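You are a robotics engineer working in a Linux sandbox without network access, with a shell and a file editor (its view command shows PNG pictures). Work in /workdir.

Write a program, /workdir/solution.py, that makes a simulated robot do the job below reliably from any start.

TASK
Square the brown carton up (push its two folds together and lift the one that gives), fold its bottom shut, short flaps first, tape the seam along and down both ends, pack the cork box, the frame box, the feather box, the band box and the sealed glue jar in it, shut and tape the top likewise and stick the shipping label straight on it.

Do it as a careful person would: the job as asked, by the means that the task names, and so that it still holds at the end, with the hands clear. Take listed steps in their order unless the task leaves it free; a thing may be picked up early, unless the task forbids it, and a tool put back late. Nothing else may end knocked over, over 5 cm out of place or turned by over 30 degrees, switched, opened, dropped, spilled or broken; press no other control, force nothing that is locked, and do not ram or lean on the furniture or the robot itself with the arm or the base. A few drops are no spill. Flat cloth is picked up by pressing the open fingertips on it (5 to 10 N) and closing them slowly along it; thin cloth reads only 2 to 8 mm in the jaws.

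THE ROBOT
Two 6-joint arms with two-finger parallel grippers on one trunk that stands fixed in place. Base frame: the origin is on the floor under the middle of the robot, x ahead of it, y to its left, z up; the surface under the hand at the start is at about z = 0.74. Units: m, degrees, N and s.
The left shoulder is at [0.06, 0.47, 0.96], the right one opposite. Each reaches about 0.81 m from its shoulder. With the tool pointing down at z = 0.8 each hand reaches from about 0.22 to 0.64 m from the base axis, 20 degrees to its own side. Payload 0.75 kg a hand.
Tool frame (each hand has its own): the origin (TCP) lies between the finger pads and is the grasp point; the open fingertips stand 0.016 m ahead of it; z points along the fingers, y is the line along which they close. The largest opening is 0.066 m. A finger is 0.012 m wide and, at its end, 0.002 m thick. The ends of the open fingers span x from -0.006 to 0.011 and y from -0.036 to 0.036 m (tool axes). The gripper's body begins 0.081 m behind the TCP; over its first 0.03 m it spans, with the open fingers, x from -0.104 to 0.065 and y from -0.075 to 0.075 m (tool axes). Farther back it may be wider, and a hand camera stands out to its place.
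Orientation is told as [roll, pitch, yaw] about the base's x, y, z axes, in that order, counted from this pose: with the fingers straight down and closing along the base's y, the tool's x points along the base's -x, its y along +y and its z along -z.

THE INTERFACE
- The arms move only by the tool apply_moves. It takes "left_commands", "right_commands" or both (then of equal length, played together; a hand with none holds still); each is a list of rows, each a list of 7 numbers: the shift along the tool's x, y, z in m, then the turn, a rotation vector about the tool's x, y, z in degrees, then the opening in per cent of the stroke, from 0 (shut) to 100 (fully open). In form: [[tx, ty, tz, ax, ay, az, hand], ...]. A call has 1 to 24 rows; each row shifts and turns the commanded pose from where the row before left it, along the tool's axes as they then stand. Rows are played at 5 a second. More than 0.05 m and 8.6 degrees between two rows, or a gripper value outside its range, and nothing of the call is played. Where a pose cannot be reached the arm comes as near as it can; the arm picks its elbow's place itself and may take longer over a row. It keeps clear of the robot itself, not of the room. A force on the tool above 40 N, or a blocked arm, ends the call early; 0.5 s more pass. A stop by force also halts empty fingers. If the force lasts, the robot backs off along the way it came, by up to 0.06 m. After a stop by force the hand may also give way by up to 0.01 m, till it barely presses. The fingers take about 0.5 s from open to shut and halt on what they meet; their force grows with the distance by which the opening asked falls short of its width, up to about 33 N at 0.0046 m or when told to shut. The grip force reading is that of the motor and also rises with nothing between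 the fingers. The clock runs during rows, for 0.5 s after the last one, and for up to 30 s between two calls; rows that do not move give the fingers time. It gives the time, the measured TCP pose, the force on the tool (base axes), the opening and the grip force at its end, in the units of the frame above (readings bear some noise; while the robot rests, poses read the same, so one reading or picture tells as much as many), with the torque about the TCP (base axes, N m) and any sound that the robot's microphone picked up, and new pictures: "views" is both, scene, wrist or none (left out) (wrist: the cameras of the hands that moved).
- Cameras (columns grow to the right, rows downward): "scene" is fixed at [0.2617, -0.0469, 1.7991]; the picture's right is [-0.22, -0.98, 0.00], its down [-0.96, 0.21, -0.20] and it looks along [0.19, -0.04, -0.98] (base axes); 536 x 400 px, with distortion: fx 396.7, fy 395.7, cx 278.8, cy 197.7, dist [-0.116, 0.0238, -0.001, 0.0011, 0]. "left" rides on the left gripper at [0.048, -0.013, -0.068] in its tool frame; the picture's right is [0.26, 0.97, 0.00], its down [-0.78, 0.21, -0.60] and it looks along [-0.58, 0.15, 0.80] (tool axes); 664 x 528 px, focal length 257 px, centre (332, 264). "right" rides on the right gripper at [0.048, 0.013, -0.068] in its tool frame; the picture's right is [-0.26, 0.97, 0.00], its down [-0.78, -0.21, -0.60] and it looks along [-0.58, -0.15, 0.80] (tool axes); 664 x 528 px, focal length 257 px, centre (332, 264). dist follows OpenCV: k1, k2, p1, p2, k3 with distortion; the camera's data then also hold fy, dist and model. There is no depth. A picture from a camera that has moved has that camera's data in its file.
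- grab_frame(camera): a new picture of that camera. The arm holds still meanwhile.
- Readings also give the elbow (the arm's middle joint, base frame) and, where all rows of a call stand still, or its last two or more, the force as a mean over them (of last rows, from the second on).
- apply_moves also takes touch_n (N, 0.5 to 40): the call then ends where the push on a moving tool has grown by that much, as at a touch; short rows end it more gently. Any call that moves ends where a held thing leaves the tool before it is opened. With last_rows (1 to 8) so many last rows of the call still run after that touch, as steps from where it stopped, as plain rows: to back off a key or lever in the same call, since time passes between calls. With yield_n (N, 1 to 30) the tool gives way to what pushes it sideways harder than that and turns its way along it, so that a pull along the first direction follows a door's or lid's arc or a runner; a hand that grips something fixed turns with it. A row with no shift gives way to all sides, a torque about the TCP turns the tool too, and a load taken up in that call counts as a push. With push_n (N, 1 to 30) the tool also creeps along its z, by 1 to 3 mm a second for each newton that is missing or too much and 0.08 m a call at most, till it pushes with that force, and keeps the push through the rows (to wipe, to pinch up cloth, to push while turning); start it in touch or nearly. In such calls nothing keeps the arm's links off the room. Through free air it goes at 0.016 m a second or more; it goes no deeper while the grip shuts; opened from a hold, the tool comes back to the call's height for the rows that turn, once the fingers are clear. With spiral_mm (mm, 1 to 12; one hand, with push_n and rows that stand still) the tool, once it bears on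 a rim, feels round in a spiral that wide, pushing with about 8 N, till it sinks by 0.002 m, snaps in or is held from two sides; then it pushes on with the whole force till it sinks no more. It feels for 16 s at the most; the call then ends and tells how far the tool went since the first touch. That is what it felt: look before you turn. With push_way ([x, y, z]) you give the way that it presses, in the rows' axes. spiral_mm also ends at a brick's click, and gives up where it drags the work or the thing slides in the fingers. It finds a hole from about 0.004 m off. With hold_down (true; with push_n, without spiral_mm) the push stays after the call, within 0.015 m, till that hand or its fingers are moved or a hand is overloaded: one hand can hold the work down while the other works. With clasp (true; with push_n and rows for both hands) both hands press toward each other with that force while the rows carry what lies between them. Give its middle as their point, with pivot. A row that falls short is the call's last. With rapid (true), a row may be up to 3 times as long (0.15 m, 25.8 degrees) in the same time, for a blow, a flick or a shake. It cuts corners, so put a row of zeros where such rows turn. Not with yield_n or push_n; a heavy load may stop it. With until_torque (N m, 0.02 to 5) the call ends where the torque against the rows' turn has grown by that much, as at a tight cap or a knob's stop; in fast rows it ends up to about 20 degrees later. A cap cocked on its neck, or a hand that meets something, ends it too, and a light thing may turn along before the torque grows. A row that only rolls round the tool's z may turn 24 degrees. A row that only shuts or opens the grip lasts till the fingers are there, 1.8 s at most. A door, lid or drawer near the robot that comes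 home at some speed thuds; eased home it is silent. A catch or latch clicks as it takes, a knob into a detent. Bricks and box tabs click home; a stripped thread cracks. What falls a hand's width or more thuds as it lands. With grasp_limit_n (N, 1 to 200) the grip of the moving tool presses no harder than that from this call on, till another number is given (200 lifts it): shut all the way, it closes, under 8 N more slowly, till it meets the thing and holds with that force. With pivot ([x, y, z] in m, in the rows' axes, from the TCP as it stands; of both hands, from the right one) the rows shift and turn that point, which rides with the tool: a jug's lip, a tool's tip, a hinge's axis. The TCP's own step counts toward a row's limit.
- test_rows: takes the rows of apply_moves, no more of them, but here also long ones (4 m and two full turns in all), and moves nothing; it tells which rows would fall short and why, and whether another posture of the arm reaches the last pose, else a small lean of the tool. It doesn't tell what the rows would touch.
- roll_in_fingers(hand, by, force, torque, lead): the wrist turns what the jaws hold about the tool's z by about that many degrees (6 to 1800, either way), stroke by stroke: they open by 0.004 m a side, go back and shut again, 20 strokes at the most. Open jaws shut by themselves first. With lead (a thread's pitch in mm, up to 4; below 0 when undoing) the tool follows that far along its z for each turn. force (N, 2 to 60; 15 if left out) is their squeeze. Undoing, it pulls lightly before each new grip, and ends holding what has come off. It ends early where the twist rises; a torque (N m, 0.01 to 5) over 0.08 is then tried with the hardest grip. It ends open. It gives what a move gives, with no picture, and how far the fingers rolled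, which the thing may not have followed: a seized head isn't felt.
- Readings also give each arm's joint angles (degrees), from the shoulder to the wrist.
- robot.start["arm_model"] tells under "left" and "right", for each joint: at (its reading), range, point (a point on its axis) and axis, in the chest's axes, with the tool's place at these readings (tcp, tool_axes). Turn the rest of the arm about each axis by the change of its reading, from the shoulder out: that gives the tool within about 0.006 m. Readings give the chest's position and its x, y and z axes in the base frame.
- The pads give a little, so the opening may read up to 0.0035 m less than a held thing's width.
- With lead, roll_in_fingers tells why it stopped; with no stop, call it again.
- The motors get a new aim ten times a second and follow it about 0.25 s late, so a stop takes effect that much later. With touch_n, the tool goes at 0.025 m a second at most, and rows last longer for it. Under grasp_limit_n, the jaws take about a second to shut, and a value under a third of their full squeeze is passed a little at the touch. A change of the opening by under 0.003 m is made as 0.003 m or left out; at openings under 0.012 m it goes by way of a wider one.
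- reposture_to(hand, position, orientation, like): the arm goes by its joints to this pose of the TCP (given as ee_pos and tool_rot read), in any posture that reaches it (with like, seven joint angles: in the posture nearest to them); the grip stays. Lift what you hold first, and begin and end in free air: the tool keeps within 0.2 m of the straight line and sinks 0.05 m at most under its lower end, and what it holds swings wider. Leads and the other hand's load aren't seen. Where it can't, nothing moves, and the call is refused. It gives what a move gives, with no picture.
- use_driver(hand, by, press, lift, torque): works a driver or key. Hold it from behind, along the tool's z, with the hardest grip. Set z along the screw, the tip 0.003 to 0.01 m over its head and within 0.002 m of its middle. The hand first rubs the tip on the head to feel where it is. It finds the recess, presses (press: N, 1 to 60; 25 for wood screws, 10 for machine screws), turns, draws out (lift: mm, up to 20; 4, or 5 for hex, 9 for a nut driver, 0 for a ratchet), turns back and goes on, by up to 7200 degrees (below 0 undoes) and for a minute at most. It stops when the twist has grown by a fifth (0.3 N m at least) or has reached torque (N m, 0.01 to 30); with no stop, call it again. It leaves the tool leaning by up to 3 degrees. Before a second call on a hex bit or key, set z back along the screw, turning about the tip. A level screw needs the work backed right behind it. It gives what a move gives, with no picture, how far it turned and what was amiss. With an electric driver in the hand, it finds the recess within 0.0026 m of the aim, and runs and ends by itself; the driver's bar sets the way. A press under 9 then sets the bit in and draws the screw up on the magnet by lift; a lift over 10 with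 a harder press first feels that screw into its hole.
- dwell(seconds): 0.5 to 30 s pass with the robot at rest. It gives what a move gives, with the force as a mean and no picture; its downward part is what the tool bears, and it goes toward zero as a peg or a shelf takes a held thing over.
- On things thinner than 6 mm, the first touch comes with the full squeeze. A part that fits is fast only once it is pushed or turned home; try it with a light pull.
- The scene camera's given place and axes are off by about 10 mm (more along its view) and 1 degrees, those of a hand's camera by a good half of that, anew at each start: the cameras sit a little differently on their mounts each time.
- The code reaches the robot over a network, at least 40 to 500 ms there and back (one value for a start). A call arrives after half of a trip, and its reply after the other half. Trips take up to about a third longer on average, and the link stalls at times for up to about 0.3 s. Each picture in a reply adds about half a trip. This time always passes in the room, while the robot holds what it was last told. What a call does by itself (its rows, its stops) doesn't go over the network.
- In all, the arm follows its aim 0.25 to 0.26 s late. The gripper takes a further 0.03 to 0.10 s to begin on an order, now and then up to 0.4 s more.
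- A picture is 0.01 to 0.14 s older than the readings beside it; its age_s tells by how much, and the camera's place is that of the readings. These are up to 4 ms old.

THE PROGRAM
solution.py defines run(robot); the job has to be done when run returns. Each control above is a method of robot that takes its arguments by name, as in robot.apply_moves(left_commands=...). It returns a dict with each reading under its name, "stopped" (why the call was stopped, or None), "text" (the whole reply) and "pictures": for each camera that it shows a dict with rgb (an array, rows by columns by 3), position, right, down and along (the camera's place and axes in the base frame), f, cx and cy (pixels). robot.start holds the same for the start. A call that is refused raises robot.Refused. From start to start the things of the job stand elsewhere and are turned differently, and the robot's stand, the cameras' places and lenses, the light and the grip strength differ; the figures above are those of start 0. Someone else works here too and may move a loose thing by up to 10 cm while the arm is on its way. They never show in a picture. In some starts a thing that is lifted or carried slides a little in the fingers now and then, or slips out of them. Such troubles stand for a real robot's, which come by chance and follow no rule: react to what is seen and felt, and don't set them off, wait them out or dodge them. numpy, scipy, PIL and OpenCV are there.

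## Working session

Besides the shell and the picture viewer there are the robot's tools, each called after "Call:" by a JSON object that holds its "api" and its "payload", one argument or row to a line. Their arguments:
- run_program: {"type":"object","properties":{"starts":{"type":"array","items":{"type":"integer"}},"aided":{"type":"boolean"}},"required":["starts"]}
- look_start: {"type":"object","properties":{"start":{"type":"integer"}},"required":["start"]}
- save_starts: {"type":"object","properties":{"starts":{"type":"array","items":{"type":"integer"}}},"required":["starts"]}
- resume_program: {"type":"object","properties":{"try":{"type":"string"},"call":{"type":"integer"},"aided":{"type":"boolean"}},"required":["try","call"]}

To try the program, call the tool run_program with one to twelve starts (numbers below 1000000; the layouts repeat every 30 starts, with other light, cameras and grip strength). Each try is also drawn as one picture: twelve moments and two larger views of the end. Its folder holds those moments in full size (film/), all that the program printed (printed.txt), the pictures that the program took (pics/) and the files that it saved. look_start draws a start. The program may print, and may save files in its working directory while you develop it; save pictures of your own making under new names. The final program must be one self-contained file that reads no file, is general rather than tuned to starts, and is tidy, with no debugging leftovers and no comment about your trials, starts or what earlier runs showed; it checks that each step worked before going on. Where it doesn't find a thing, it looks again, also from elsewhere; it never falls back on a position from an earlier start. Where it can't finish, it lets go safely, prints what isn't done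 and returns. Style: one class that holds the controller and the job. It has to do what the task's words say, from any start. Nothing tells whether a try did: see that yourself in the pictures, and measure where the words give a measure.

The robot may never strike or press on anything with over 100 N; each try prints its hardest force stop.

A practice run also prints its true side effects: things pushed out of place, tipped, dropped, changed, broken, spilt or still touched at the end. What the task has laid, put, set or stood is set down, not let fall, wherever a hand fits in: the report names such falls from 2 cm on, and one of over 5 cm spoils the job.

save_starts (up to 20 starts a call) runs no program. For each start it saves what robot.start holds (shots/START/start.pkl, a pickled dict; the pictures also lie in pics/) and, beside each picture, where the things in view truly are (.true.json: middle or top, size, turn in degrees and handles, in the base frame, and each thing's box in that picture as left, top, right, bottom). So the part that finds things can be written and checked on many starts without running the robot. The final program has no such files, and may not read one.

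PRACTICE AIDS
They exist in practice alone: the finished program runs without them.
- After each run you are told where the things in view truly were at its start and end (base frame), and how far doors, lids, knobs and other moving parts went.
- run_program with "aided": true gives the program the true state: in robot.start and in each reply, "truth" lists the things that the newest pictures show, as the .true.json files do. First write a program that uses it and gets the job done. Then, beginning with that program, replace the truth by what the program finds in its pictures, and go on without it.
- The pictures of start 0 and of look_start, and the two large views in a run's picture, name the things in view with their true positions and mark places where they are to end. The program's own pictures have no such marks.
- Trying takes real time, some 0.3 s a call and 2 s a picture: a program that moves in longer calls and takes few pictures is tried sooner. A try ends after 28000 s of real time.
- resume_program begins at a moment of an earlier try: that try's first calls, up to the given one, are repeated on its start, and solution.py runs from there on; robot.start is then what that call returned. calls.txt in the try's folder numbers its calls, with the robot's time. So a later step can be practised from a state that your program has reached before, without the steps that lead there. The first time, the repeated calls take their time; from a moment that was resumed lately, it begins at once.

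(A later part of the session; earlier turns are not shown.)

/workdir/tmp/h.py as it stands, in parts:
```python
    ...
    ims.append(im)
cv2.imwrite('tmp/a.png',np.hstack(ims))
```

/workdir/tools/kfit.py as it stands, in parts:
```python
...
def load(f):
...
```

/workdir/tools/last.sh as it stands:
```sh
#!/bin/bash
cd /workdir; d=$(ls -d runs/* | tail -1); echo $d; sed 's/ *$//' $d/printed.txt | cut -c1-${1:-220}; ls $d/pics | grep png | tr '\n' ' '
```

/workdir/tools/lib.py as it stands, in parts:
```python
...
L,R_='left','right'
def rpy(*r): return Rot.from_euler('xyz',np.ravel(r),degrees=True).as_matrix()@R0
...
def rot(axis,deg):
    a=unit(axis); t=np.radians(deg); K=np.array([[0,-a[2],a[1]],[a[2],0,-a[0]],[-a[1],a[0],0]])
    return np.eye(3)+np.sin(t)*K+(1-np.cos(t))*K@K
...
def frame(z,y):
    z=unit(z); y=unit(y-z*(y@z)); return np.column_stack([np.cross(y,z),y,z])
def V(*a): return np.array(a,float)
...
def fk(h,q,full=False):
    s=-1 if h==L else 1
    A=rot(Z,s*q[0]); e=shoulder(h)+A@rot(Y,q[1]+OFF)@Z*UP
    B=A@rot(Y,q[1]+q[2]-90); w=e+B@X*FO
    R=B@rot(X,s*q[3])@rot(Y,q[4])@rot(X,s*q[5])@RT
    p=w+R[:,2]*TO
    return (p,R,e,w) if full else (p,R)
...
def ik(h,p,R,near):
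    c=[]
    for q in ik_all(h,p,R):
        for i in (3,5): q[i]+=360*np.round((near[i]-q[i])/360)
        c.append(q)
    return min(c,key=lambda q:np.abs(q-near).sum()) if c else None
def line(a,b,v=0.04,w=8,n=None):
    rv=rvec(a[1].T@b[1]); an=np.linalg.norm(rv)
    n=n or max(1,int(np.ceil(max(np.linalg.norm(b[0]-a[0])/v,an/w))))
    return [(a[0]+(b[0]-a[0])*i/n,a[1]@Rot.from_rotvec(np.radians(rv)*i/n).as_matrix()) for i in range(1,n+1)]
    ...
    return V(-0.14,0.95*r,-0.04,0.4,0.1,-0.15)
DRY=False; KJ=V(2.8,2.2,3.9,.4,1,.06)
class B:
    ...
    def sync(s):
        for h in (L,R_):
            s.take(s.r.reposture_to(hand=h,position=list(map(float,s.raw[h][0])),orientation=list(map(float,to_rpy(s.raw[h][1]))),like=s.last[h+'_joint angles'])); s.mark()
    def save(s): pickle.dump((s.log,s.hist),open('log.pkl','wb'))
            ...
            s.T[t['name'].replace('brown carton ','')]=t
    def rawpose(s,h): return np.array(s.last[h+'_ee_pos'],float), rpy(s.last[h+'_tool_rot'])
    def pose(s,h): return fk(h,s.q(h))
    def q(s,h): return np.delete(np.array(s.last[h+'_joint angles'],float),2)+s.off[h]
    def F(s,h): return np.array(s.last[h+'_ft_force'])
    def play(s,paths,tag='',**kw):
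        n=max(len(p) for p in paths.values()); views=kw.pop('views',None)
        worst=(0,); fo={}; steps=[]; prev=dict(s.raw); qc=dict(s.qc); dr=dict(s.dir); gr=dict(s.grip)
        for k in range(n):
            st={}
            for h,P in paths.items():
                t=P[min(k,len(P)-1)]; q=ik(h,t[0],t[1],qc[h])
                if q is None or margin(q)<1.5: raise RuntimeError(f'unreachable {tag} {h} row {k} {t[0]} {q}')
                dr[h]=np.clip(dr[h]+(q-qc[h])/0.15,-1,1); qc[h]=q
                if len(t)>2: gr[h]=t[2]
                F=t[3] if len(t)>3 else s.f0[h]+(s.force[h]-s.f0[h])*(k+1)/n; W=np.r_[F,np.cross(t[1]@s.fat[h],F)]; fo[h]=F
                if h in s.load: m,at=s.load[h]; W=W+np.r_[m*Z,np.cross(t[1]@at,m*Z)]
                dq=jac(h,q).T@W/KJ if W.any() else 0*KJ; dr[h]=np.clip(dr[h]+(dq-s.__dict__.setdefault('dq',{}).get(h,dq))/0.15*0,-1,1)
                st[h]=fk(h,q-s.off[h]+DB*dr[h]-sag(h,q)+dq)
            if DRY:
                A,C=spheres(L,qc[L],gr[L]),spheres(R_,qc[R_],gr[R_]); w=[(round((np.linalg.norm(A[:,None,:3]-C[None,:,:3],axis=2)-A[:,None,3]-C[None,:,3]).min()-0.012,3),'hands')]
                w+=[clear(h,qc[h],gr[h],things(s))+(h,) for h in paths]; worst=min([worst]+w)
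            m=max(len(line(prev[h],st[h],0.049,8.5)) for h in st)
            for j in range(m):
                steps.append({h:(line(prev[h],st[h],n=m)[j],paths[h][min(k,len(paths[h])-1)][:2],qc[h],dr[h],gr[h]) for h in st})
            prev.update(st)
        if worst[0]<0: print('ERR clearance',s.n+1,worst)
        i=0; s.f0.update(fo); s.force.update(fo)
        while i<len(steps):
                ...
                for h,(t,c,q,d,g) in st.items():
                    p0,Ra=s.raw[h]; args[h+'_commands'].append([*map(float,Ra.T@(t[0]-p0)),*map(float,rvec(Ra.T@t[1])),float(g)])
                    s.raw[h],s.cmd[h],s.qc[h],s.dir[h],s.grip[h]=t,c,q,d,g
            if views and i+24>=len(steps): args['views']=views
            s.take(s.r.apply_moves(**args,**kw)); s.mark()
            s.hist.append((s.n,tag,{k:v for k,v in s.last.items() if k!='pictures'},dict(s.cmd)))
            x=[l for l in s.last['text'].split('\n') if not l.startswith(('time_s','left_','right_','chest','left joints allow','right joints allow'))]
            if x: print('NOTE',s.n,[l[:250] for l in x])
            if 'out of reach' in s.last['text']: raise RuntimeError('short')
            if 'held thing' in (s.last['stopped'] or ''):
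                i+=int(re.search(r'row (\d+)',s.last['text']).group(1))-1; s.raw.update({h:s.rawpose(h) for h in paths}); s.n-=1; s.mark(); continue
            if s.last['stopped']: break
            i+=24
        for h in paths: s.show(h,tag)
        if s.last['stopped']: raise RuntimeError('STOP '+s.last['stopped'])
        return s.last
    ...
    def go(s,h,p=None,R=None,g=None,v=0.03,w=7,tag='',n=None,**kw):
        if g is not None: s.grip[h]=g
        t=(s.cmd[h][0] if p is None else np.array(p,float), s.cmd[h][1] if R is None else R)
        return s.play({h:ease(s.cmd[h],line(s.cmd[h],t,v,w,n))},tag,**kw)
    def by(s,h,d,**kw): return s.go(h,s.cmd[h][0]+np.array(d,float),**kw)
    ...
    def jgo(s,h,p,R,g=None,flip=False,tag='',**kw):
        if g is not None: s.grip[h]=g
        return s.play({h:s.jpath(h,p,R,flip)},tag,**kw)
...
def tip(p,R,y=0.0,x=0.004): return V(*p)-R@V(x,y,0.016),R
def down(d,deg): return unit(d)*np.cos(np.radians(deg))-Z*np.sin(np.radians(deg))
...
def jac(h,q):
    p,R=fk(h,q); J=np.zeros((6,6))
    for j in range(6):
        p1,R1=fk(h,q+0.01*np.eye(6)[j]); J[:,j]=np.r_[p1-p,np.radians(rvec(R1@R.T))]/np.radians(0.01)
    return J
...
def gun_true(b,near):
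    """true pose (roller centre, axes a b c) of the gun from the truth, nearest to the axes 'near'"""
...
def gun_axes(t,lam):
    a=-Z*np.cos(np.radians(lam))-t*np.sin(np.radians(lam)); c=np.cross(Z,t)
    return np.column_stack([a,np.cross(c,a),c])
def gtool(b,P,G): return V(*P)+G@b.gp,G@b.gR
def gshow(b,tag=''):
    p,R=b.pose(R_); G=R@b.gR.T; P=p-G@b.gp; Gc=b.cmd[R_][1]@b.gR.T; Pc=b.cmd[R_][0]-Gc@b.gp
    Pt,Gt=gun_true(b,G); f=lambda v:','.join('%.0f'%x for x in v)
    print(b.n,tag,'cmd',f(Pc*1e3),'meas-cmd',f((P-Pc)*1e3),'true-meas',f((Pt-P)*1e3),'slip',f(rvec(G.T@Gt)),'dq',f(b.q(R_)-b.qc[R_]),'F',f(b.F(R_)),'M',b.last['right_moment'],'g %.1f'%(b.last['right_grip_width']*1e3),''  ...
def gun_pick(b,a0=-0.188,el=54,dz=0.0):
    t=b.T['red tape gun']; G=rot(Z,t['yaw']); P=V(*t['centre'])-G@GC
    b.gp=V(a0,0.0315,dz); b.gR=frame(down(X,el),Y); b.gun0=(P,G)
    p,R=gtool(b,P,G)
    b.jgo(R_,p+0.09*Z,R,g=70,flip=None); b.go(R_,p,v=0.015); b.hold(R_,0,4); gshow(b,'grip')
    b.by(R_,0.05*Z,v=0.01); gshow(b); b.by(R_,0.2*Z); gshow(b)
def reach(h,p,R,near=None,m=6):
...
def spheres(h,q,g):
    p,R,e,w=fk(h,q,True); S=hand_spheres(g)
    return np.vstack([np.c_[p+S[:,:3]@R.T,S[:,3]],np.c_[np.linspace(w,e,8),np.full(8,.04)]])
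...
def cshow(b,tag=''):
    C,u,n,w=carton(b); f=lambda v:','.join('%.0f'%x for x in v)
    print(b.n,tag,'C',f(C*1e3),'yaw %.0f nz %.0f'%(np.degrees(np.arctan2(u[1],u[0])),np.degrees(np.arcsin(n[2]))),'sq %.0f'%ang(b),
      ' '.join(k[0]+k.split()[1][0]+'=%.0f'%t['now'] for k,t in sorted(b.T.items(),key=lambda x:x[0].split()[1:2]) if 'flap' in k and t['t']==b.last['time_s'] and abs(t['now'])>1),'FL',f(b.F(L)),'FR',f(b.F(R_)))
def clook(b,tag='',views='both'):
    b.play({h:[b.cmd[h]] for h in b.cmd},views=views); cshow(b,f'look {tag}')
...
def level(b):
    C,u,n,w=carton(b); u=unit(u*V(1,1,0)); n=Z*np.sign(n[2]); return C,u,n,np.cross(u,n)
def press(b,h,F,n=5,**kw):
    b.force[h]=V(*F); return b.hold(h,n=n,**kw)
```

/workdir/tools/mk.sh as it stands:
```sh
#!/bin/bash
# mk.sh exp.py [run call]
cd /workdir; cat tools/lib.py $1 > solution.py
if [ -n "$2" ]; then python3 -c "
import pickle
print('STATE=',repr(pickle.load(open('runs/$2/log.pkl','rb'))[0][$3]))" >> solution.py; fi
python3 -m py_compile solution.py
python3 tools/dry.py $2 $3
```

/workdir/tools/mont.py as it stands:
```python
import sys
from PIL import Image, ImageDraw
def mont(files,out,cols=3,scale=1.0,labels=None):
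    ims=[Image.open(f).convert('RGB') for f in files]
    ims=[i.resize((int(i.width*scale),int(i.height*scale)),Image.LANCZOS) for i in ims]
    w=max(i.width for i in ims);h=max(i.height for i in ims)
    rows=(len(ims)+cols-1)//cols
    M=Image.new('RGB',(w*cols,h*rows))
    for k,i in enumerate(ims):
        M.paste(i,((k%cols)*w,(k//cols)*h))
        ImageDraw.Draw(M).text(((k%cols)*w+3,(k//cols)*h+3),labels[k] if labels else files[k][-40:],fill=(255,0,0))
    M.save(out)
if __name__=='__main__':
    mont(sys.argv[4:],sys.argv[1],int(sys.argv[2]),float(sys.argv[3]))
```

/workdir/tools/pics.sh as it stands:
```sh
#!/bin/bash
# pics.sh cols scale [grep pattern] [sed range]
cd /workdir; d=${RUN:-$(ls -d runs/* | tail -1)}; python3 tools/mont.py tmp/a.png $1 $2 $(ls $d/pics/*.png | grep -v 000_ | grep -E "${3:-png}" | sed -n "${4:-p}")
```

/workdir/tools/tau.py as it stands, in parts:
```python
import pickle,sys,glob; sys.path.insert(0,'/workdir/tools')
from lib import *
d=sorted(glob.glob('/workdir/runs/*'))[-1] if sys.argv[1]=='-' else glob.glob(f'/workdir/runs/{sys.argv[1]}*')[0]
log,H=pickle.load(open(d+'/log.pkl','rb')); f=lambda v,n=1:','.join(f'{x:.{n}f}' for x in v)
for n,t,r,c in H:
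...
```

```bash
cd /workdir && cat > tmp/f6.py <<'E'
import pickle,sys,glob; sys.path.insert(0,'/workdir/tools')
from lib import *
import cv2
rows=[]
for d in sorted(glob.glob('/workdir/runs/*_start0')):
    try: log,H=pickle.load(open(d+'/log.pkl','rb'))
    except Exception: continue
    for n,t,r,c in H:
        if r['stopped'] or 'out of reach' in r['text']: continue
        st=pickle.loads(log[n])
        for k,h in enumerate((L,R_)):
            q=np.delete(r[h+'_joint angles'],2); q=ik(h,V(*r[h+'_ee_pos']),rpy(r[h+'_tool_rot']),q); tau=jac(h,q).T@np.r_[r[h+'_ft_force'],r[h+'_moment']]; qr=ik(h,*st['raw'][h],q)
            rows.append(np.r_[k,q,q-qr,tau,st['dir'][h] if 'dir' in st else np.zeros(6)])
D=np.array(rows); np.save('tmp/D.npy',D); print(D.shape)
im=np.full((900,1500,3),255,np.uint8)
for j,(sx,sy) in enumerate(((2,6),(5,20),(3,14),(5,6),(2,5),(3,1.2))):
    ox,oy=250+500*(j%3),225+450*(j//3)
    cv2.line(im,(ox-240,oy),(ox+240,oy),(0,0,0)); cv2.line(im,(ox,oy-215),(ox,oy+215),(0,0,0)); cv2.putText(im,f'j{j+1} x+-{sx} y+-{sy}',(ox-240,oy-200),0,.5,(0,0,0))
    for r in D: cv2.circle(im,(int(ox+r[7+j]/sx*240),int(oy-r[13+j]/sy*215)),2,(255,0,0) if r[0] else (0,0,255),-1)
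cv2.imwrite('tmp/a.png',im)
E
python3 tmp/f6.py
```

```text
(1230, 25)
```

View /workdir/tmp/a.png

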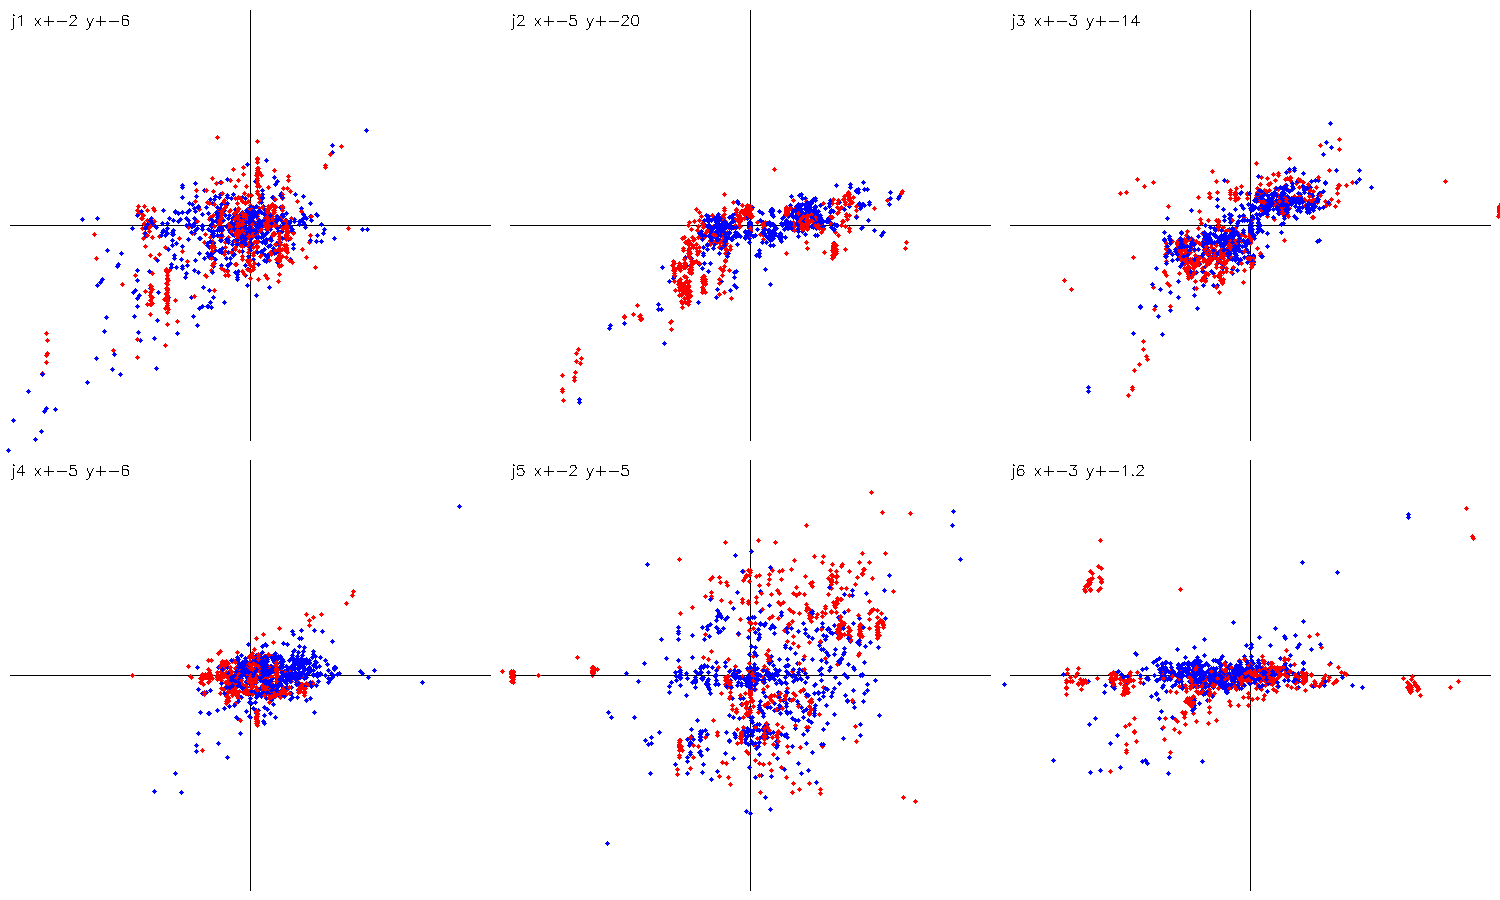

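```bash
cd /workdir && python3 - <<'E'
s=open('tools/lib.py').read()
s=s.replace("dr[h]=np.clip(dr[h]+(q-qc[h])/0.15,-1,1); qc[h]=q","qp=qc[h]; qc[h]=q")
s=s.replace("dr[h]=np.clip(dr[h]+(dq-s.__dict__.setdefault('dq',{}).get(h,dq))/0.15*0,-1,1)","dr[h]=np.clip(dr[h]+(q-qp+dq-s.__dict__.setdefault('dq',{}).get(h,0))/0.15,-1,1); s.dq[h]=dq")
s=s.replace("KJ=V(2.8,2.2,3.9,.4,1,.06)","KJ=V(3.3,4.6,6,1.1,3,.35)").replace("s.raw.update({h:s.rawpose(h) for h in paths})","s.raw.update({h:s.rawpose(h) for h in s.raw})")
s=s.replace("b.by(R_,0.05*Z,v=0.01); gshow(b)","b.load[R_]=(3.5,b.gR.T@(V(-0.12,0.05,0)-b.gp)); b.by(R_,0.05*Z,v=0.01); gshow(b)")
open('tools/lib.py','w').write(s)
E
cat > exp/e25.py <<'E'
def main(b):
    b.verbose=False
    if not DRY: b.sync()
    C,u,n,w=level(b)
    D={L:w,R_:-w}; Rl=frame(down(rot(Z,45)@w,45),np.cross(Z,rot(Z,45)@w))
    def at(h,a,r=0.05,back=0):
        d=D[h]; H=C-0.0767*d+0.0505*Z; e=Z*np.cos(np.radians(a))+d*np.sin(np.radians(a)); o=Z*np.sin(np.radians(a))-d*np.cos(np.radians(a))
        return tip(H+r*e+(0.002+back)*o,frame(down(d,38),np.cross(Z,d)),x=0.009 if a>50 else -0.001)
    b.jgo(R_,*at(R_,-25),g=100); b.jgo(L,*at(L,-25),g=100)
    for h,o in ((L,R_),(R_,L)):
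        b.go(o,*at(o,0,-0.006,0.02)); b.go(o,*at(o,0,-0.006))
        b.go(h,*at(h,-15,0.062))
        for a0 in (-10,15,40,65):
            b.play({h:[at(h,a,0.062) for a in np.arange(a0+5,a0+26,5)]}); cshow(b,a0+25)
        press(b,h,-6*Z); clook(b)
        if h==L: press(b,L,0*Z); b.play({L:[at(L,a) for a in np.arange(90,-20,-10)]})
    b.go(L,*at(L,-20)); b.go(L,*at(L,20,0.06))
    C,u,n,w=level(b); P=C+0.0525*Z+0.065*u
    b.go(L,*tip(P+0.07*Z-0.03*w,Rl,x=0.009)); b.go(L,*tip(P+0.06*Z-0.012*w,Rl,x=0.009)); b.go(L,*tip(P+0.02*Z-0.005*w,Rl,x=0.009),v=0.01); b.go(L,*tip(P,Rl,x=0.009),v=0.005); press(b,L,-11*Z); clook(b)
    press(b,R_,0*Z); b.by(R_,0.05*Z+0.03*w); b.jgo(R_,V(0.35,-0.6,1.05),rpy(0,0,0)); clook(b)
    gun_pick(b)
E
tools/mk.sh exp/e25.py 037_start0 209
```

```text
DRY ERR clearance 245 (np.float64(-0.035), 'red tape gun', 'right')
DRY ERR clearance 246 (np.float64(-0.035), 'red tape gun', 'right')
DRY ERR clearance 247 (np.float64(-0.033), 'red tape gun', 'right')
```

Call:
{"api": "resume_program", "payload": {
  "try": "037_start0",
  "call": 209,
  "aided": true
}}

```text
start 0: the program ran to its end; ended at 462 s after 11 calls; force stops 1, the hardest at 42 N; side effects: order carton back is still touched; order carton back bottom is still touched; order carton front bottom is still touched; picture: runs/041_start0/film.png
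truly, at the start (base frame, m): brown carton middle [0.39, -0.174, 0.742], turned -68.0 degrees; cork box middle [0.325, 0.031, 0.753], turned 174.0 degrees; brown carton inside top [0.348, -0.191, 0.818], turned -68.0 degrees; frame box middle [0.448, 0.032, 0.76], turned 171.0 degrees; feather box middle [0.336, 0.216, 0.755], turned 150.0 degrees; band box middle [0.481, 0.24, 0.754], turned 179.0 degrees; sealed glue jar middle [0.467, 0.149, 0.759], turned -27.0 degrees; shipping label middle [0.568, 0.125, 0.815], turned -110.0 degrees; brown carton left bottom flap middle [0.3, -0.178, 0.748], turned to 0.0 degrees (shut 90.0, open 0.0); brown carton left wall middle [0.378, -0.146, 0.748], turned to 2.0 degrees (shut 90.0, open 0.0); brown carton front bottom flap middle [0.307, -0.208, 0.742], turned to 0.0 degrees (shut 90.0, open 0.0); brown carton left top flap middle [0.457, -0.115, 0.748], turned to 0.0 degrees (shut 90.0, open 0.0); brown carton front top flap middle [0.472, -0.141, 0.742], turned to 0.0 degrees (shut 90.0, open 0.0); brown carton back bottom flap middle [0.363, -0.347, 0.751], turned to 0.0 degrees (shut 90.0, open 0.0); brown carton back wall middle [0.446, -0.313, 0.751], turned to 178.0 degrees (shut 90.0, open 0.0); label feeder middle [0.593, 0.116, 0.777], turned -110.0 degrees
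truly, at the end (base frame, m): brown carton middle [0.444, -0.054, 0.92], turned -179.0 degrees; cork box middle [0.315, 0.128, 0.753], turned 159.0 degrees; brown carton inside top [0.447, -0.143, 0.921], turned -179.0 degrees; frame box middle [0.393, 0.291, 0.76], turned 172.0 degrees; feather box middle [0.336, 0.216, 0.755], turned 150.0 degrees; band box middle [0.481, 0.24, 0.754], turned 179.0 degrees; sealed glue jar middle [0.467, 0.149, 0.759], turned -27.0 degrees; shipping label middle [0.568, 0.125, 0.815], turned -110.0 degrees; brown carton back bottom flap middle [0.442, -0.231, 0.922], turned to 1.5 degrees (shut 90.0, open 0.0); brown carton front bottom flap middle [0.445, -0.099, 0.996], turned to 2.5 degrees (shut 90.0, open 0.0); brown carton back wall middle [0.441, -0.188, 0.844], turned to 92.6 degrees (shut 90.0, open 0.0); brown carton right bottom flap middle [0.375, -0.147, 0.921], turned to 91.2 degrees (shut 90.0, open 0.0); brown carton left bottom flap middle [0.512, -0.14, 0.921], turned to 93.7 degrees (shut 90.0, open 0.0); brown carton right wall middle [0.336, -0.124, 0.882], turned to 87.4 degrees (shut 90.0, open 0.0); brown carton front top flap middle [0.443, -0.011, 0.842], turned to 1.0 degrees (shut 90.0, open 0.0); brown carton back top flap middle [0.44, -0.139, 0.77], turned to 9.2 degrees (shut 90.0, open 0.0)
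truly, parts that move: brown carton left bottom flap turns from 90 (shut) to 0 (open) degrees: 0 at the start, 0 to 93.8 on the way, 93.7 at the end; brown carton left wall turns from 90 (shut) to 0 (open) degrees: 2 at the start, 2 to 87.4 on the way, 87.4 at the end; brown carton front bottom flap turns from 90 (shut) to 0 (open) degrees: 0 at the start, -1.3 to 6.1 on the way, 2.5 at the end; brown carton left top flap turns from 90 (shut) to 0 (open) degrees: 0 at the start, 0 to 0 on the way, 0 at the end; brown carton front top flap turns from 90 (shut) to 0 (open) degrees: 0 at the start, 0 to 1 on the way, 1 at the end; brown carton back bottom flap turns from 90 (shut) to 0 (open) degrees: 0 at the start, -0.6 to 1.5 on the way, 1.5 at the end; brown carton back wall turns from 90 (shut) to 0 (open) degrees: 178 at the start, 92.6 to 178 on the way, 92.6 at the end; brown carton right bottom flap turns from 90 (shut) to 0 (open) degrees: 91.3 at the start, 91.2 to 91.3 on the way, 91.2 at the end
```

```bash
cd /workdir && tools/last.sh; tools/pics.sh 4 0.6 "scene|left" '3,$p'
```

```text
runs/041_start0
217 15 C 423,-100,883 yaw -178 nz -77 sq 87 lb=94 fb=3 rb=91 FL -8,10,-0 FR -6,-3,1
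218 40 C 432,-108,887 yaw -178 nz -67 sq 87 lb=94 fb=4 rb=91 bt=4 FL -8,20,8 FR -2,-15,-4
219 65 C 444,-117,887 yaw -178 nz -62 sq 87 lb=94 fb=6 rb=91 bt=6 FL -8,29,15 FR 1,-24,-10
NOTE 220 ['stops so far: 1, the hardest at 42 N', 'stopped in row 5 (left hand): the force on the tool passed its limit at 42 N (the readings are from after the stop); the commanded pose is now the measured one']
ERR RuntimeError('STOP stopped in row 5 (left hand): the force on the tool passed its limit at 42 N (the readings are from after the stop); the commanded pose is now the measured one') [171, 338, 132]

266_scene.png Traceback (most recent call last):
  File "/workdir/tools/mont.py", line 14, in <module>
    mont(sys.argv[4:],sys.argv[1],int(sys.argv[2]),float(sys.argv[3]))
    ~~~~^^^^^^^^^^^^^^^^^^^^^^^^^^^^^^^^^^^^^^^^^^^^^^^^^^^^^^^^^^^^^^
  File "/workdir/tools/mont.py", line 6, in mont
    w=max(i.width for i in ims);h=max(i.height for i in ims)
ValueError: max() iterable argument is empty
```

```bash
cd /workdir && cat > exp/e25.py <<'E'
def main(b):
    b.verbose=False
    if not DRY: b.sync()
    C,u,n,w=level(b)
    D={L:w,R_:-w}; Rl=frame(down(rot(Z,45)@w,45),np.cross(Z,rot(Z,45)@w))
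    def at(h,a,r=0.05,back=0):
        d=D[h]; H=C-0.0767*d+0.0505*Z; e=Z*np.cos(np.radians(a))+d*np.sin(np.radians(a)); o=Z*np.sin(np.radians(a))-d*np.cos(np.radians(a))
        if h==L: return tip(H+r*e+(0.002+back)*o,frame(down(d,52),-Z),y=-0.033)
        return tip(H+r*e+(0.002+back)*o,frame(down(d,38),np.cross(Z,d)),x=0.009 if a>50 else -0.001)
    b.jgo(R_,*at(R_,-25),g=100); b.jgo(L,*at(L,-25),g=100); b.go(R_,*at(R_,0,0.028))
    for h,r in ((L,0.052),(R_,0.062)):
        b.go(h,*at(h,-15,0.062))
        for a0 in (-10,15,40,65):
            b.play({h:[at(h,a,np.interp(a,(30,90),(0.062,r))) for a in np.arange(a0+5,a0+26,5)]}); cshow(b,a0+25)
        press(b,h,-10*Z+3*w if h==L else -6*Z); clook(b)
    press(b,L,0*Z); b.play({L:[at(L,a) for a in np.arange(90,10,-10)]}); b.by(L,0.03*Z)
    C,u,n,w=level(b); P=C+0.0525*Z+0.065*u
    b.go(L,*tip(P+0.07*Z-0.03*w,Rl,x=0.009)); b.go(L,*tip(P+0.06*Z-0.012*w,Rl,x=0.009)); b.go(L,*tip(P+0.02*Z-0.005*w,Rl,x=0.009),v=0.01); b.go(L,*tip(P,Rl,x=0.009),v=0.005); press(b,L,-13*Z); clook(b)
    press(b,R_,0*Z); b.by(R_,0.05*Z+0.03*w); b.jgo(R_,V(0.35,-0.6,1.05),rpy(0,0,0)); clook(b)
    gun_pick(b)
E
tools/mk.sh exp/e25.py 037_start0 209
```

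```text
DRY ERR clearance 241 (np.float64(-0.035), 'red tape gun', 'right')
DRY ERR clearance 242 (np.float64(-0.035), 'red tape gun', 'right')
DRY ERR clearance 243 (np.float64(-0.033), 'red tape gun', 'right')
```

Call:
{"api": "resume_program", "payload": {
  "try": "037_start0",
  "call": 209,
  "aided": true
}}

```text
start 0: the program ran to its end; ended at 511 s after 37 calls; force stops 0; side effects: order carton back bottom is still touched; order carton front bottom is still touched; order gun is still touched; picture: runs/042_start0/film.png
truly, at the start (base frame, m): brown carton middle [0.39, -0.174, 0.742], turned -68.0 degrees; cork box middle [0.325, 0.031, 0.753], turned 174.0 degrees; brown carton inside top [0.348, -0.191, 0.818], turned -68.0 degrees; frame box middle [0.448, 0.032, 0.76], turned 171.0 degrees; feather box middle [0.336, 0.216, 0.755], turned 150.0 degrees; band box middle [0.481, 0.24, 0.754], turned 179.0 degrees; sealed glue jar middle [0.467, 0.149, 0.759], turned -27.0 degrees; shipping label middle [0.568, 0.125, 0.815], turned -110.0 degrees; brown carton left bottom flap middle [0.3, -0.178, 0.748], turned to 0.0 degrees (shut 90.0, open 0.0); brown carton left wall middle [0.378, -0.146, 0.748], turned to 2.0 degrees (shut 90.0, open 0.0); brown carton front bottom flap middle [0.307, -0.208, 0.742], turned to 0.0 degrees (shut 90.0, open 0.0); brown carton left top flap middle [0.457, -0.115, 0.748], turned to 0.0 degrees (shut 90.0, open 0.0); brown carton front top flap middle [0.472, -0.141, 0.742], turned to 0.0 degrees (shut 90.0, open 0.0); brown carton back bottom flap middle [0.363, -0.347, 0.751], turned to 0.0 degrees (shut 90.0, open 0.0); brown carton back wall middle [0.446, -0.313, 0.751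], turned to 178.0 degrees (shut 90.0, open 0.0); label feeder middle [0.593, 0.116, 0.777], turned -110.0 degrees
truly, at the end (base frame, m): brown carton middle [0.426, -0.031, 0.866], turned -178.0 degrees; cork box middle [0.315, 0.128, 0.753], turned 159.0 degrees; brown carton inside top [0.429, -0.108, 0.911], turned -178.0 degrees; frame box middle [0.393, 0.291, 0.76], turned 172.0 degrees; feather box middle [0.336, 0.216, 0.755], turned 150.0 degrees; band box middle [0.481, 0.24, 0.754], turned 179.0 degrees; sealed glue jar middle [0.467, 0.149, 0.759], turned -27.0 degrees; shipping label middle [0.568, 0.125, 0.815], turned -110.0 degrees; brown carton right bottom flap middle [0.357, -0.112, 0.912], turned to 91.0 degrees (shut 90.0, open 0.0); red tape gun middle [0.479, -0.521, 1.018], turned 13.0 degrees; brown carton right wall middle [0.319, -0.112, 0.866], turned to 87.5 degrees (shut 90.0, open 0.0); brown carton front bottom flap middle [0.428, -0.069, 0.917], turned to 90.4 degrees (shut 90.0, open 0.0); brown carton back bottom flap middle [0.424, -0.147, 0.917], turned to 89.7 degrees (shut 90.0, open 0.0); brown carton back wall middle [0.425, -0.185, 0.866], turned to 92.5 degrees (shut 90.0, open 0.0); brown carton left bottom flap middle [0.495, -0.104, 0.911], turned to 93.7 degrees (shut 90.0, open 0.0); brown carton left wall middle [0.533, -0.104, 0.866], turned to 87.5 degrees (shut 90.0, open 0.0)
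truly, parts that move: brown carton left bottom flap turns from 90 (shut) to 0 (open) degrees: 0 at the start, 0 to 93.8 on the way, 93.7 at the end; brown carton left wall turns from 90 (shut) to 0 (open) degrees: 2 at the start, 2 to 87.5 on the way, 87.5 at the end; brown carton front bottom flap turns from 90 (shut) to 0 (open) degrees: 0 at the start, -1.3 to 90.4 on the way, 90.4 at the end; brown carton left top flap turns from 90 (shut) to 0 (open) degrees: 0 at the start, -0.7 to 0 on the way, -0.7 at the end; brown carton front top flap turns from 90 (shut) to 0 (open) degrees: 0 at the start, 0 to 3.2 on the way, 0.8 at the end; brown carton back bottom flap turns from 90 (shut) to 0 (open) degrees: 0 at the start, -0.6 to 90.4 on the way, 89.7 at the end; brown carton back wall turns from 90 (shut) to 0 (open) degrees: 178 at the start, 92.5 to 178 on the way, 92.5 at the end; brown carton right bottom flap turns from 90 (shut) to 0 (open) degrees: 91.3 at the start, 91 to 91.3 on the way, 91 at the end
```

```bash
cd /workdir && tools/last.sh; tools/pics.sh 4 0.6 "scene|left" '2,$p'
```

```text
runs/042_start0
216 15 C 429,-108,868 yaw -178 nz -90 sq 87 lb=94 fb=10 bb=2 rb=91 bt=1 FL -9,12,0 FR 0,-5,2
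217 40 C 431,-111,868 yaw -178 nz -90 sq 87 lb=94 fb=35 bb=3 rb=91 bt=2 FL -7,14,3 FR 1,-5,2
218 65 C 431,-111,868 yaw -178 nz -90 sq 87 lb=94 fb=63 bb=3 rb=91 FL -7,10,6 FR 1,-4,3
219 90 C 431,-109,868 yaw -178 nz -90 sq 87 lb=94 fb=88 bb=2 rb=91 ft=2 FL 5,-2,8 FR -0,-2,1
221 look  C 430,-108,868 yaw -178 nz -90 sq 87 lb=94 fb=90 bb=2 rb=91 ft=2 FL 7,-3,18 FR -0,-2,2
223 15 C 430,-108,868 yaw -178 nz -90 sq 87 lb=94 fb=90 bb=13 rb=91 ft=2 FL 7,0,18 FR -5,-9,2
224 40 C 430,-108,868 yaw -178 nz -90 sq 87 lb=94 fb=90 bb=41 rb=91 ft=3 FL 6,2,20 FR -5,-12,4
225 65 C 430,-108,868 yaw -178 nz -90 sq 88 lb=94 fb=90 bb=71 rb=91 ft=3 FL 7,0,20 FR -2,-8,4
226 90 C 430,-108,868 yaw -178 nz -90 sq 88 lb=94 fb=90 bb=90 rb=91 ft=3 FL 8,-4,19 FR 1,1,10
228 look  C 430,-108,868 yaw -178 nz -90 sq 88 lb=94 fb=90 bb=90 rb=91 ft=3 FL 8,-5,16 FR -0,-0,18
237 look  C 430,-110,868 yaw -178 nz -90 sq 88 lb=94 fb=90 bb=90 rb=91 FL 2,-5,21 FR 0,-0,18
241 look  C 430,-111,868 yaw -178 nz -90 sq 88 lb=94 fb=90 bb=90 rb=91 bt=2 FL 2,-5,24 FR 2,-1,-2
244 grip cmd 629,-538,771 meas-cmd -4,6,-12 true-meas 4,-7,11 slip -0,-1,-2 dq 0,1,-0,-1,-0,0 F -4,1,3 M [0.01, 0.06, 0.09] g 21.8
245  cmd 629,-538,821 meas-cmd -3,4,-13 true-meas 4,-8,12 slip -0,-1,-2 dq 0,1,-0,-1,-0,0 F -0,-0,-8 M [0.01, 0.22, 0.03] g 21.8
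246  cmd 629,-538,1021 meas-cmd -2,1,-14 true-meas 5,-5,13 slip -1,-1,-1 dq 0,1,0,-1,0,-0 F 1,-2,-9 M [-0.19, 0.06, -0.07] g 21.8

266_scene.png 278_left.png 278_right.png 278_scene.png 285_left.png 285_right.png 285_scene.png 294_left.png 294_right.png 294_scene.png 298_left.png 298_right.png 298_scene.png 
```

```bash
cd /workdir
python3 - <<'E'
s=open('tools/lib.py').read()
s=s.replace("A,C=spheres(L,qc[L],gr[L]),spheres(R_,qc[R_],gr[R_]);","A,C=spheres(L,qc[L],gr[L]),np.vstack([spheres(R_,qc[R_],gr[R_])]+([gun_spheres(s,*fk(R_,qc[R_]))] if R_ in s.load else []));")
s+='''def gun_spheres(b,p,R):
    G=R@b.gR.T; P=p-G@b.gp
    S=[(0,0,c,.0125) for c in (-.015,0,.015)]+[(-.107+.03*np.cos(a),.0595+.03*np.sin(a),0,.03) for a in np.arange(0,6.2,.78)]+[(a,.0315,0,.014) for a in np.arange(-.28,-.15,.02)]
    S=np.array(S); return np.c_[P+S[:,:3]@G.T,S[:,3]]
def gun_fix(b):
    p,R=b.pose(R_); Pt,Gt=gun_true(b,R@b.gR.T); b.gp=Gt.T@(p-Pt); b.gR=Gt.T@R
'''
open('tools/lib.py','w').write(s)
E
cat > exp/e26.py <<'E'
def main(b):
    b.verbose=False
    C,u,n,w=level(b); T=C+0.0523*Z
    def at(s,z,lam): return gtool(b,T+s*u+z*Z,gun_axes(u,lam))
    b.jgo(R_,*gtool(b,T-0.15*u+0.12*w+0.06*Z,gun_axes(u,10)),flip=None); b.go(R_,*at(-0.15,0.03,10)); b.go(R_,*at(-0.145,-0.05,10),v=0.01); clook(b); gshow(b)
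    if not DRY: gun_fix(b)
    b.fat[R_]=b.gR.T@-b.gp
    for s in (-0.135,-0.127,-0.121,-0.116,-0.111): b.go(R_,*at(s,-0.05,10),v=0.004); gshow(b); cshow(b)
    clook(b)
    for z in (-0.035,-0.02,-0.005): b.go(R_,*at(-0.113,z,10),v=0.004); gshow(b); cshow(b)
    b.go(R_,*at(-0.108,0.003,20),v=0.004,w=3); b.go(R_,*at(-0.095,0.005,25),v=0.004,w=3); clook(b); gshow(b)
    b.go(R_,*at(-0.07,0.005,25),v=0.004,w=3); clook(b); gshow(b); print(list(b.T))
E
tools/mk.sh exp/e26.py 042_start0 246
```

```text
DRY ERR RuntimeError('no ik right [ 0.583  -0.2252  1.1711] []') [171, 335, 153, 146]
```

```bash
cd /workdir && python3 - <<'E'
s=open('exp/e26.py').read()
s=s.replace("T-0.15*u+0.12*w+0.06*Z,gun_axes(u,10)),flip=None); b.go(R_,*at(-0.15,0.03,10)); b.go(R_,*at(-0.145,-0.05,10),v=0.01)","T-0.145*u+0.16*w-0.03*Z,gun_axes(u,10)),flip=None); b.go(R_,*at(-0.145,-0.05,10),v=0.015)").replace("at(-0.113,z,10)","at(-0.113,z,20+z*200)")
open('exp/e26.py','w').write(s)
E
tools/mk.sh exp/e26.py 042_start0 246
```

```text
DRY ERR clearance 247 (np.float64(-0.032), 'red tape gun', 'right')
```

Call:
{"api": "resume_program", "payload": {
  "try": "042_start0",
  "call": 246,
  "aided": true
}}

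```text
start 0: the program ran to its end; ended at 540 s after 17 calls; force stops 0; side effects: order carton back bottom is still touched; order carton front bottom is still touched; order gun is still touched; picture: runs/043_start0/film.png
truly, at the start (base frame, m): brown carton middle [0.39, -0.174, 0.742], turned -68.0 degrees; cork box middle [0.325, 0.031, 0.753], turned 174.0 degrees; brown carton inside top [0.348, -0.191, 0.818], turned -68.0 degrees; frame box middle [0.448, 0.032, 0.76], turned 171.0 degrees; feather box middle [0.336, 0.216, 0.755], turned 150.0 degrees; band box middle [0.481, 0.24, 0.754], turned 179.0 degrees; sealed glue jar middle [0.467, 0.149, 0.759], turned -27.0 degrees; shipping label middle [0.568, 0.125, 0.815], turned -110.0 degrees; brown carton left bottom flap middle [0.3, -0.178, 0.748], turned to 0.0 degrees (shut 90.0, open 0.0); brown carton left wall middle [0.378, -0.146, 0.748], turned to 2.0 degrees (shut 90.0, open 0.0); brown carton front bottom flap middle [0.307, -0.208, 0.742], turned to 0.0 degrees (shut 90.0, open 0.0); brown carton left top flap middle [0.457, -0.115, 0.748], turned to 0.0 degrees (shut 90.0, open 0.0); brown carton front top flap middle [0.472, -0.141, 0.742], turned to 0.0 degrees (shut 90.0, open 0.0); brown carton back bottom flap middle [0.363, -0.347, 0.751], turned to 0.0 degrees (shut 90.0, open 0.0); brown carton back wall middle [0.446, -0.313, 0.751], turned to 178.0 degrees (shut 90.0, open 0.0); label feeder middle [0.593, 0.116, 0.777], turned -110.0 degrees
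truly, at the end (base frame, m): brown carton middle [0.426, -0.031, 0.866], turned -178.0 degrees; cork box middle [0.315, 0.128, 0.753], turned 159.0 degrees; brown carton inside top [0.429, -0.108, 0.911], turned -178.0 degrees; frame box middle [0.393, 0.291, 0.76], turned 172.0 degrees; feather box middle [0.336, 0.216, 0.755], turned 150.0 degrees; band box middle [0.481, 0.24, 0.754], turned 179.0 degrees; sealed glue jar middle [0.467, 0.149, 0.759], turned -27.0 degrees; shipping label middle [0.568, 0.125, 0.815], turned -110.0 degrees; brown carton right bottom flap middle [0.357, -0.112, 0.912], turned to 91.0 degrees (shut 90.0, open 0.0); red tape gun middle [0.492, -0.112, 1.072], turned -5.0 degrees; brown carton right wall middle [0.319, -0.112, 0.866], turned to 87.4 degrees (shut 90.0, open 0.0); brown carton front bottom flap middle [0.428, -0.069, 0.917], turned to 90.4 degrees (shut 90.0, open 0.0); brown carton back bottom flap middle [0.424, -0.147, 0.917], turned to 90.0 degrees (shut 90.0, open 0.0); brown carton back wall middle [0.425, -0.185, 0.866], turned to 92.6 degrees (shut 90.0, open 0.0); brown carton left bottom flap middle [0.495, -0.104, 0.911], turned to 93.7 degrees (shut 90.0, open 0.0); label feeder middle [0.593, 0.116, 0.777], turned -110.0 degrees
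truly, parts that move: brown carton left bottom flap turns from 90 (shut) to 0 (open) degrees: 0 at the start, 0 to 93.8 on the way, 93.7 at the end; brown carton left wall turns from 90 (shut) to 0 (open) degrees: 2 at the start, 2 to 87.5 on the way, 87.4 at the end; brown carton front bottom flap turns from 90 (shut) to 0 (open) degrees: 0 at the start, -1.3 to 90.4 on the way, 90.4 at the end; brown carton left top flap turns from 90 (shut) to 0 (open) degrees: 0 at the start, 0 to 0 on the way, 0 at the end; brown carton front top flap turns from 90 (shut) to 0 (open) degrees: 0 at the start, 0 to 3.2 on the way, 0.7 at the end; brown carton back bottom flap turns from 90 (shut) to 0 (open) degrees: 0 at the start, -0.6 to 90.4 on the way, 90 at the end; brown carton back wall turns from 90 (shut) to 0 (open) degrees: 178 at the start, 92.5 to 178 on the way, 92.6 at the end; brown carton right bottom flap turns from 90 (shut) to 0 (open) degrees: 91.3 at the start, 91 to 91.3 on the way, 91 at the end
```

```bash
cd /workdir && tools/last.sh; tools/pics.sh 3 0.7 "png" '4,$p'
```

```text
runs/043_start0
249 look  C 430,-111,868 yaw -178 nz -90 sq 88 lb=94 fb=90 bb=90 rb=91 FL 3,-5,24 FR -12,-6,-6
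249  cmd 575,-105,871 meas-cmd -3,-3,-14 true-meas -2,-13,0 slip -0,-1,-2 dq 0,1,0,-0,0,0 F -12,-6,-6 M [0.03, 0.27, 0.19] g 21.8
250  cmd 565,-106,871 meas-cmd -4,-5,-22 true-meas -2,1,0 slip 1,0,-1 dq 0,2,-0,-1,0,0 F 13,6,-3 M [-0.05, 0.19, 0.1] g 21.8
250  C 430,-111,868 yaw -178 nz -90 sq 88 lb=94 fb=90 bb=90 rb=91 FL 2,-5,24 FR 13,6,-3
251  cmd 557,-106,871 meas-cmd -3,-5,-22 true-meas -2,1,0 slip 1,0,-0 dq -0,2,-0,-1,0,0 F 14,7,-1 M [-0.1, 0.25, 0.21] g 21.8
251  C 430,-111,868 yaw -178 nz -90 sq 88 lb=94 fb=90 bb=90 rb=91 FL 2,-5,24 FR 14,7,-1
252  cmd 551,-106,871 meas-cmd 0,-6,-22 true-meas 0,-3,-0 slip -3,-0,-0 dq -0,2,0,-1,-0,-1 F 14,6,-3 M [-0.08, 0.02, 0.15] g 21.8
252  C 430,-111,868 yaw -178 nz -90 sq 88 lb=94 fb=90 bb=90 rb=91 FL -0,-5,24 FR 14,6,-3
253  cmd 546,-106,871 meas-cmd 4,-8,-21 true-meas 2,-1,-1 slip -1,-0,1 dq -0,2,0,-1,-0,-1 F 16,6,-4 M [-0.1, -0.09, 0.19] g 21.8
253  C 430,-111,868 yaw -178 nz -90 sq 88 lb=94 fb=90 bb=90 rb=91 FL 1,-4,24 FR 16,6,-4
254  cmd 541,-107,871 meas-cmd 5,-9,-20 true-meas 3,-1,0 slip -1,-0,1 dq -0,2,0,-1,-0,-1 F 16,6,-3 M [-0.07, -0.2, 0.1] g 21.8
254  C 430,-111,868 yaw -178 nz -90 sq 88 lb=94 fb=90 bb=90 rb=91 FL 1,-5,25 FR 16,6,-3
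255 look  C 430,-111,868 yaw -178 nz -90 sq 88 lb=94 fb=90 bb=90 rb=91 FL 2,-4,24 FR 15,5,-2
256  cmd 543,-107,886 meas-cmd 5,-10,-21 true-meas 5,-1,-1 slip -1,-0,1 dq -0,1,1,-1,-1,-1 F 14,6,-3 M [-0.04, -0.16, 0.11] g 21.8
256  C 430,-111,868 yaw -178 nz -90 sq 88 lb=94 fb=90 bb=90 rb=91 FL 1,-4,24 FR 14,6,-3
257  cmd 543,-107,901 meas-cmd 4,-8,-19 true-meas 5,-1,-1 slip -2,0,1 dq -0,2,-0,-1,-0,-1 F 13,6,-4 M [0.07, -0.06, 0.04] g 21.8
257  C 430,-111,868 yaw -178 nz -90 sq 88 lb=94 fb=90 bb=90 rb=91 FL 1,-4,24 FR 13,6,-4
258  cmd 543,-107,916 meas-cmd 3,-7,-19 true-meas 5,-1,-0 slip -2,-0,1 dq -0,2,0,-1,-0,-0 F 12,5,-2 M [0.05, 0.11, 0.14] g 21.8
258  C 430,-111,868 yaw -178 nz -90 sq 88 lb=94 fb=90 bb=90 rb=91 FL 2,-4,24 FR 12,5,-2
NOTE 260 ['heard: rip']
261 look  C 430,-111,868 yaw -178 nz -90 sq 88 lb=94 fb=90 bb=90 rb=91 FL 0,-4,24 FR 14,4,-5
261  cmd 525,-107,926 meas-cmd 12,-11,-15 true-meas 11,0,3 slip -0,0,4 dq -1,1,0,-1,-1,-2 F 14,4,-5 M [0.07, -0.49, 0.04] g 21.8
263 look  C 430,-111,868 yaw -178 nz -90 sq 87 lb=94 fb=90 bb=90 rb=91 FL 1,-4,21 FR 12,4,1
263  cmd 500,-108,926 meas-cmd 12,-7,-3 true-meas 23,-13,8 slip -3,-4,7 dq -0,0,0,-1,-1,-2 F 12,4,1 M [-0.13, -0.56, 0.16] g 22.6
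['brown carton', 'cork box', 'inside', 'frame box', 'feather box', 'band box', 'sealed glue jar', 'shipping label', 'left bottom flap', 'left wall', 'front bottom flap', 'left top flap', 'front top flap', 'back bottom fl

310_left.png 310_right.png 310_scene.png 316_left.png 316_right.png 316_scene.png 322_left.png 322_right.png 322_scene.png 324_left.png 324_right.png 324_scene.png 
```

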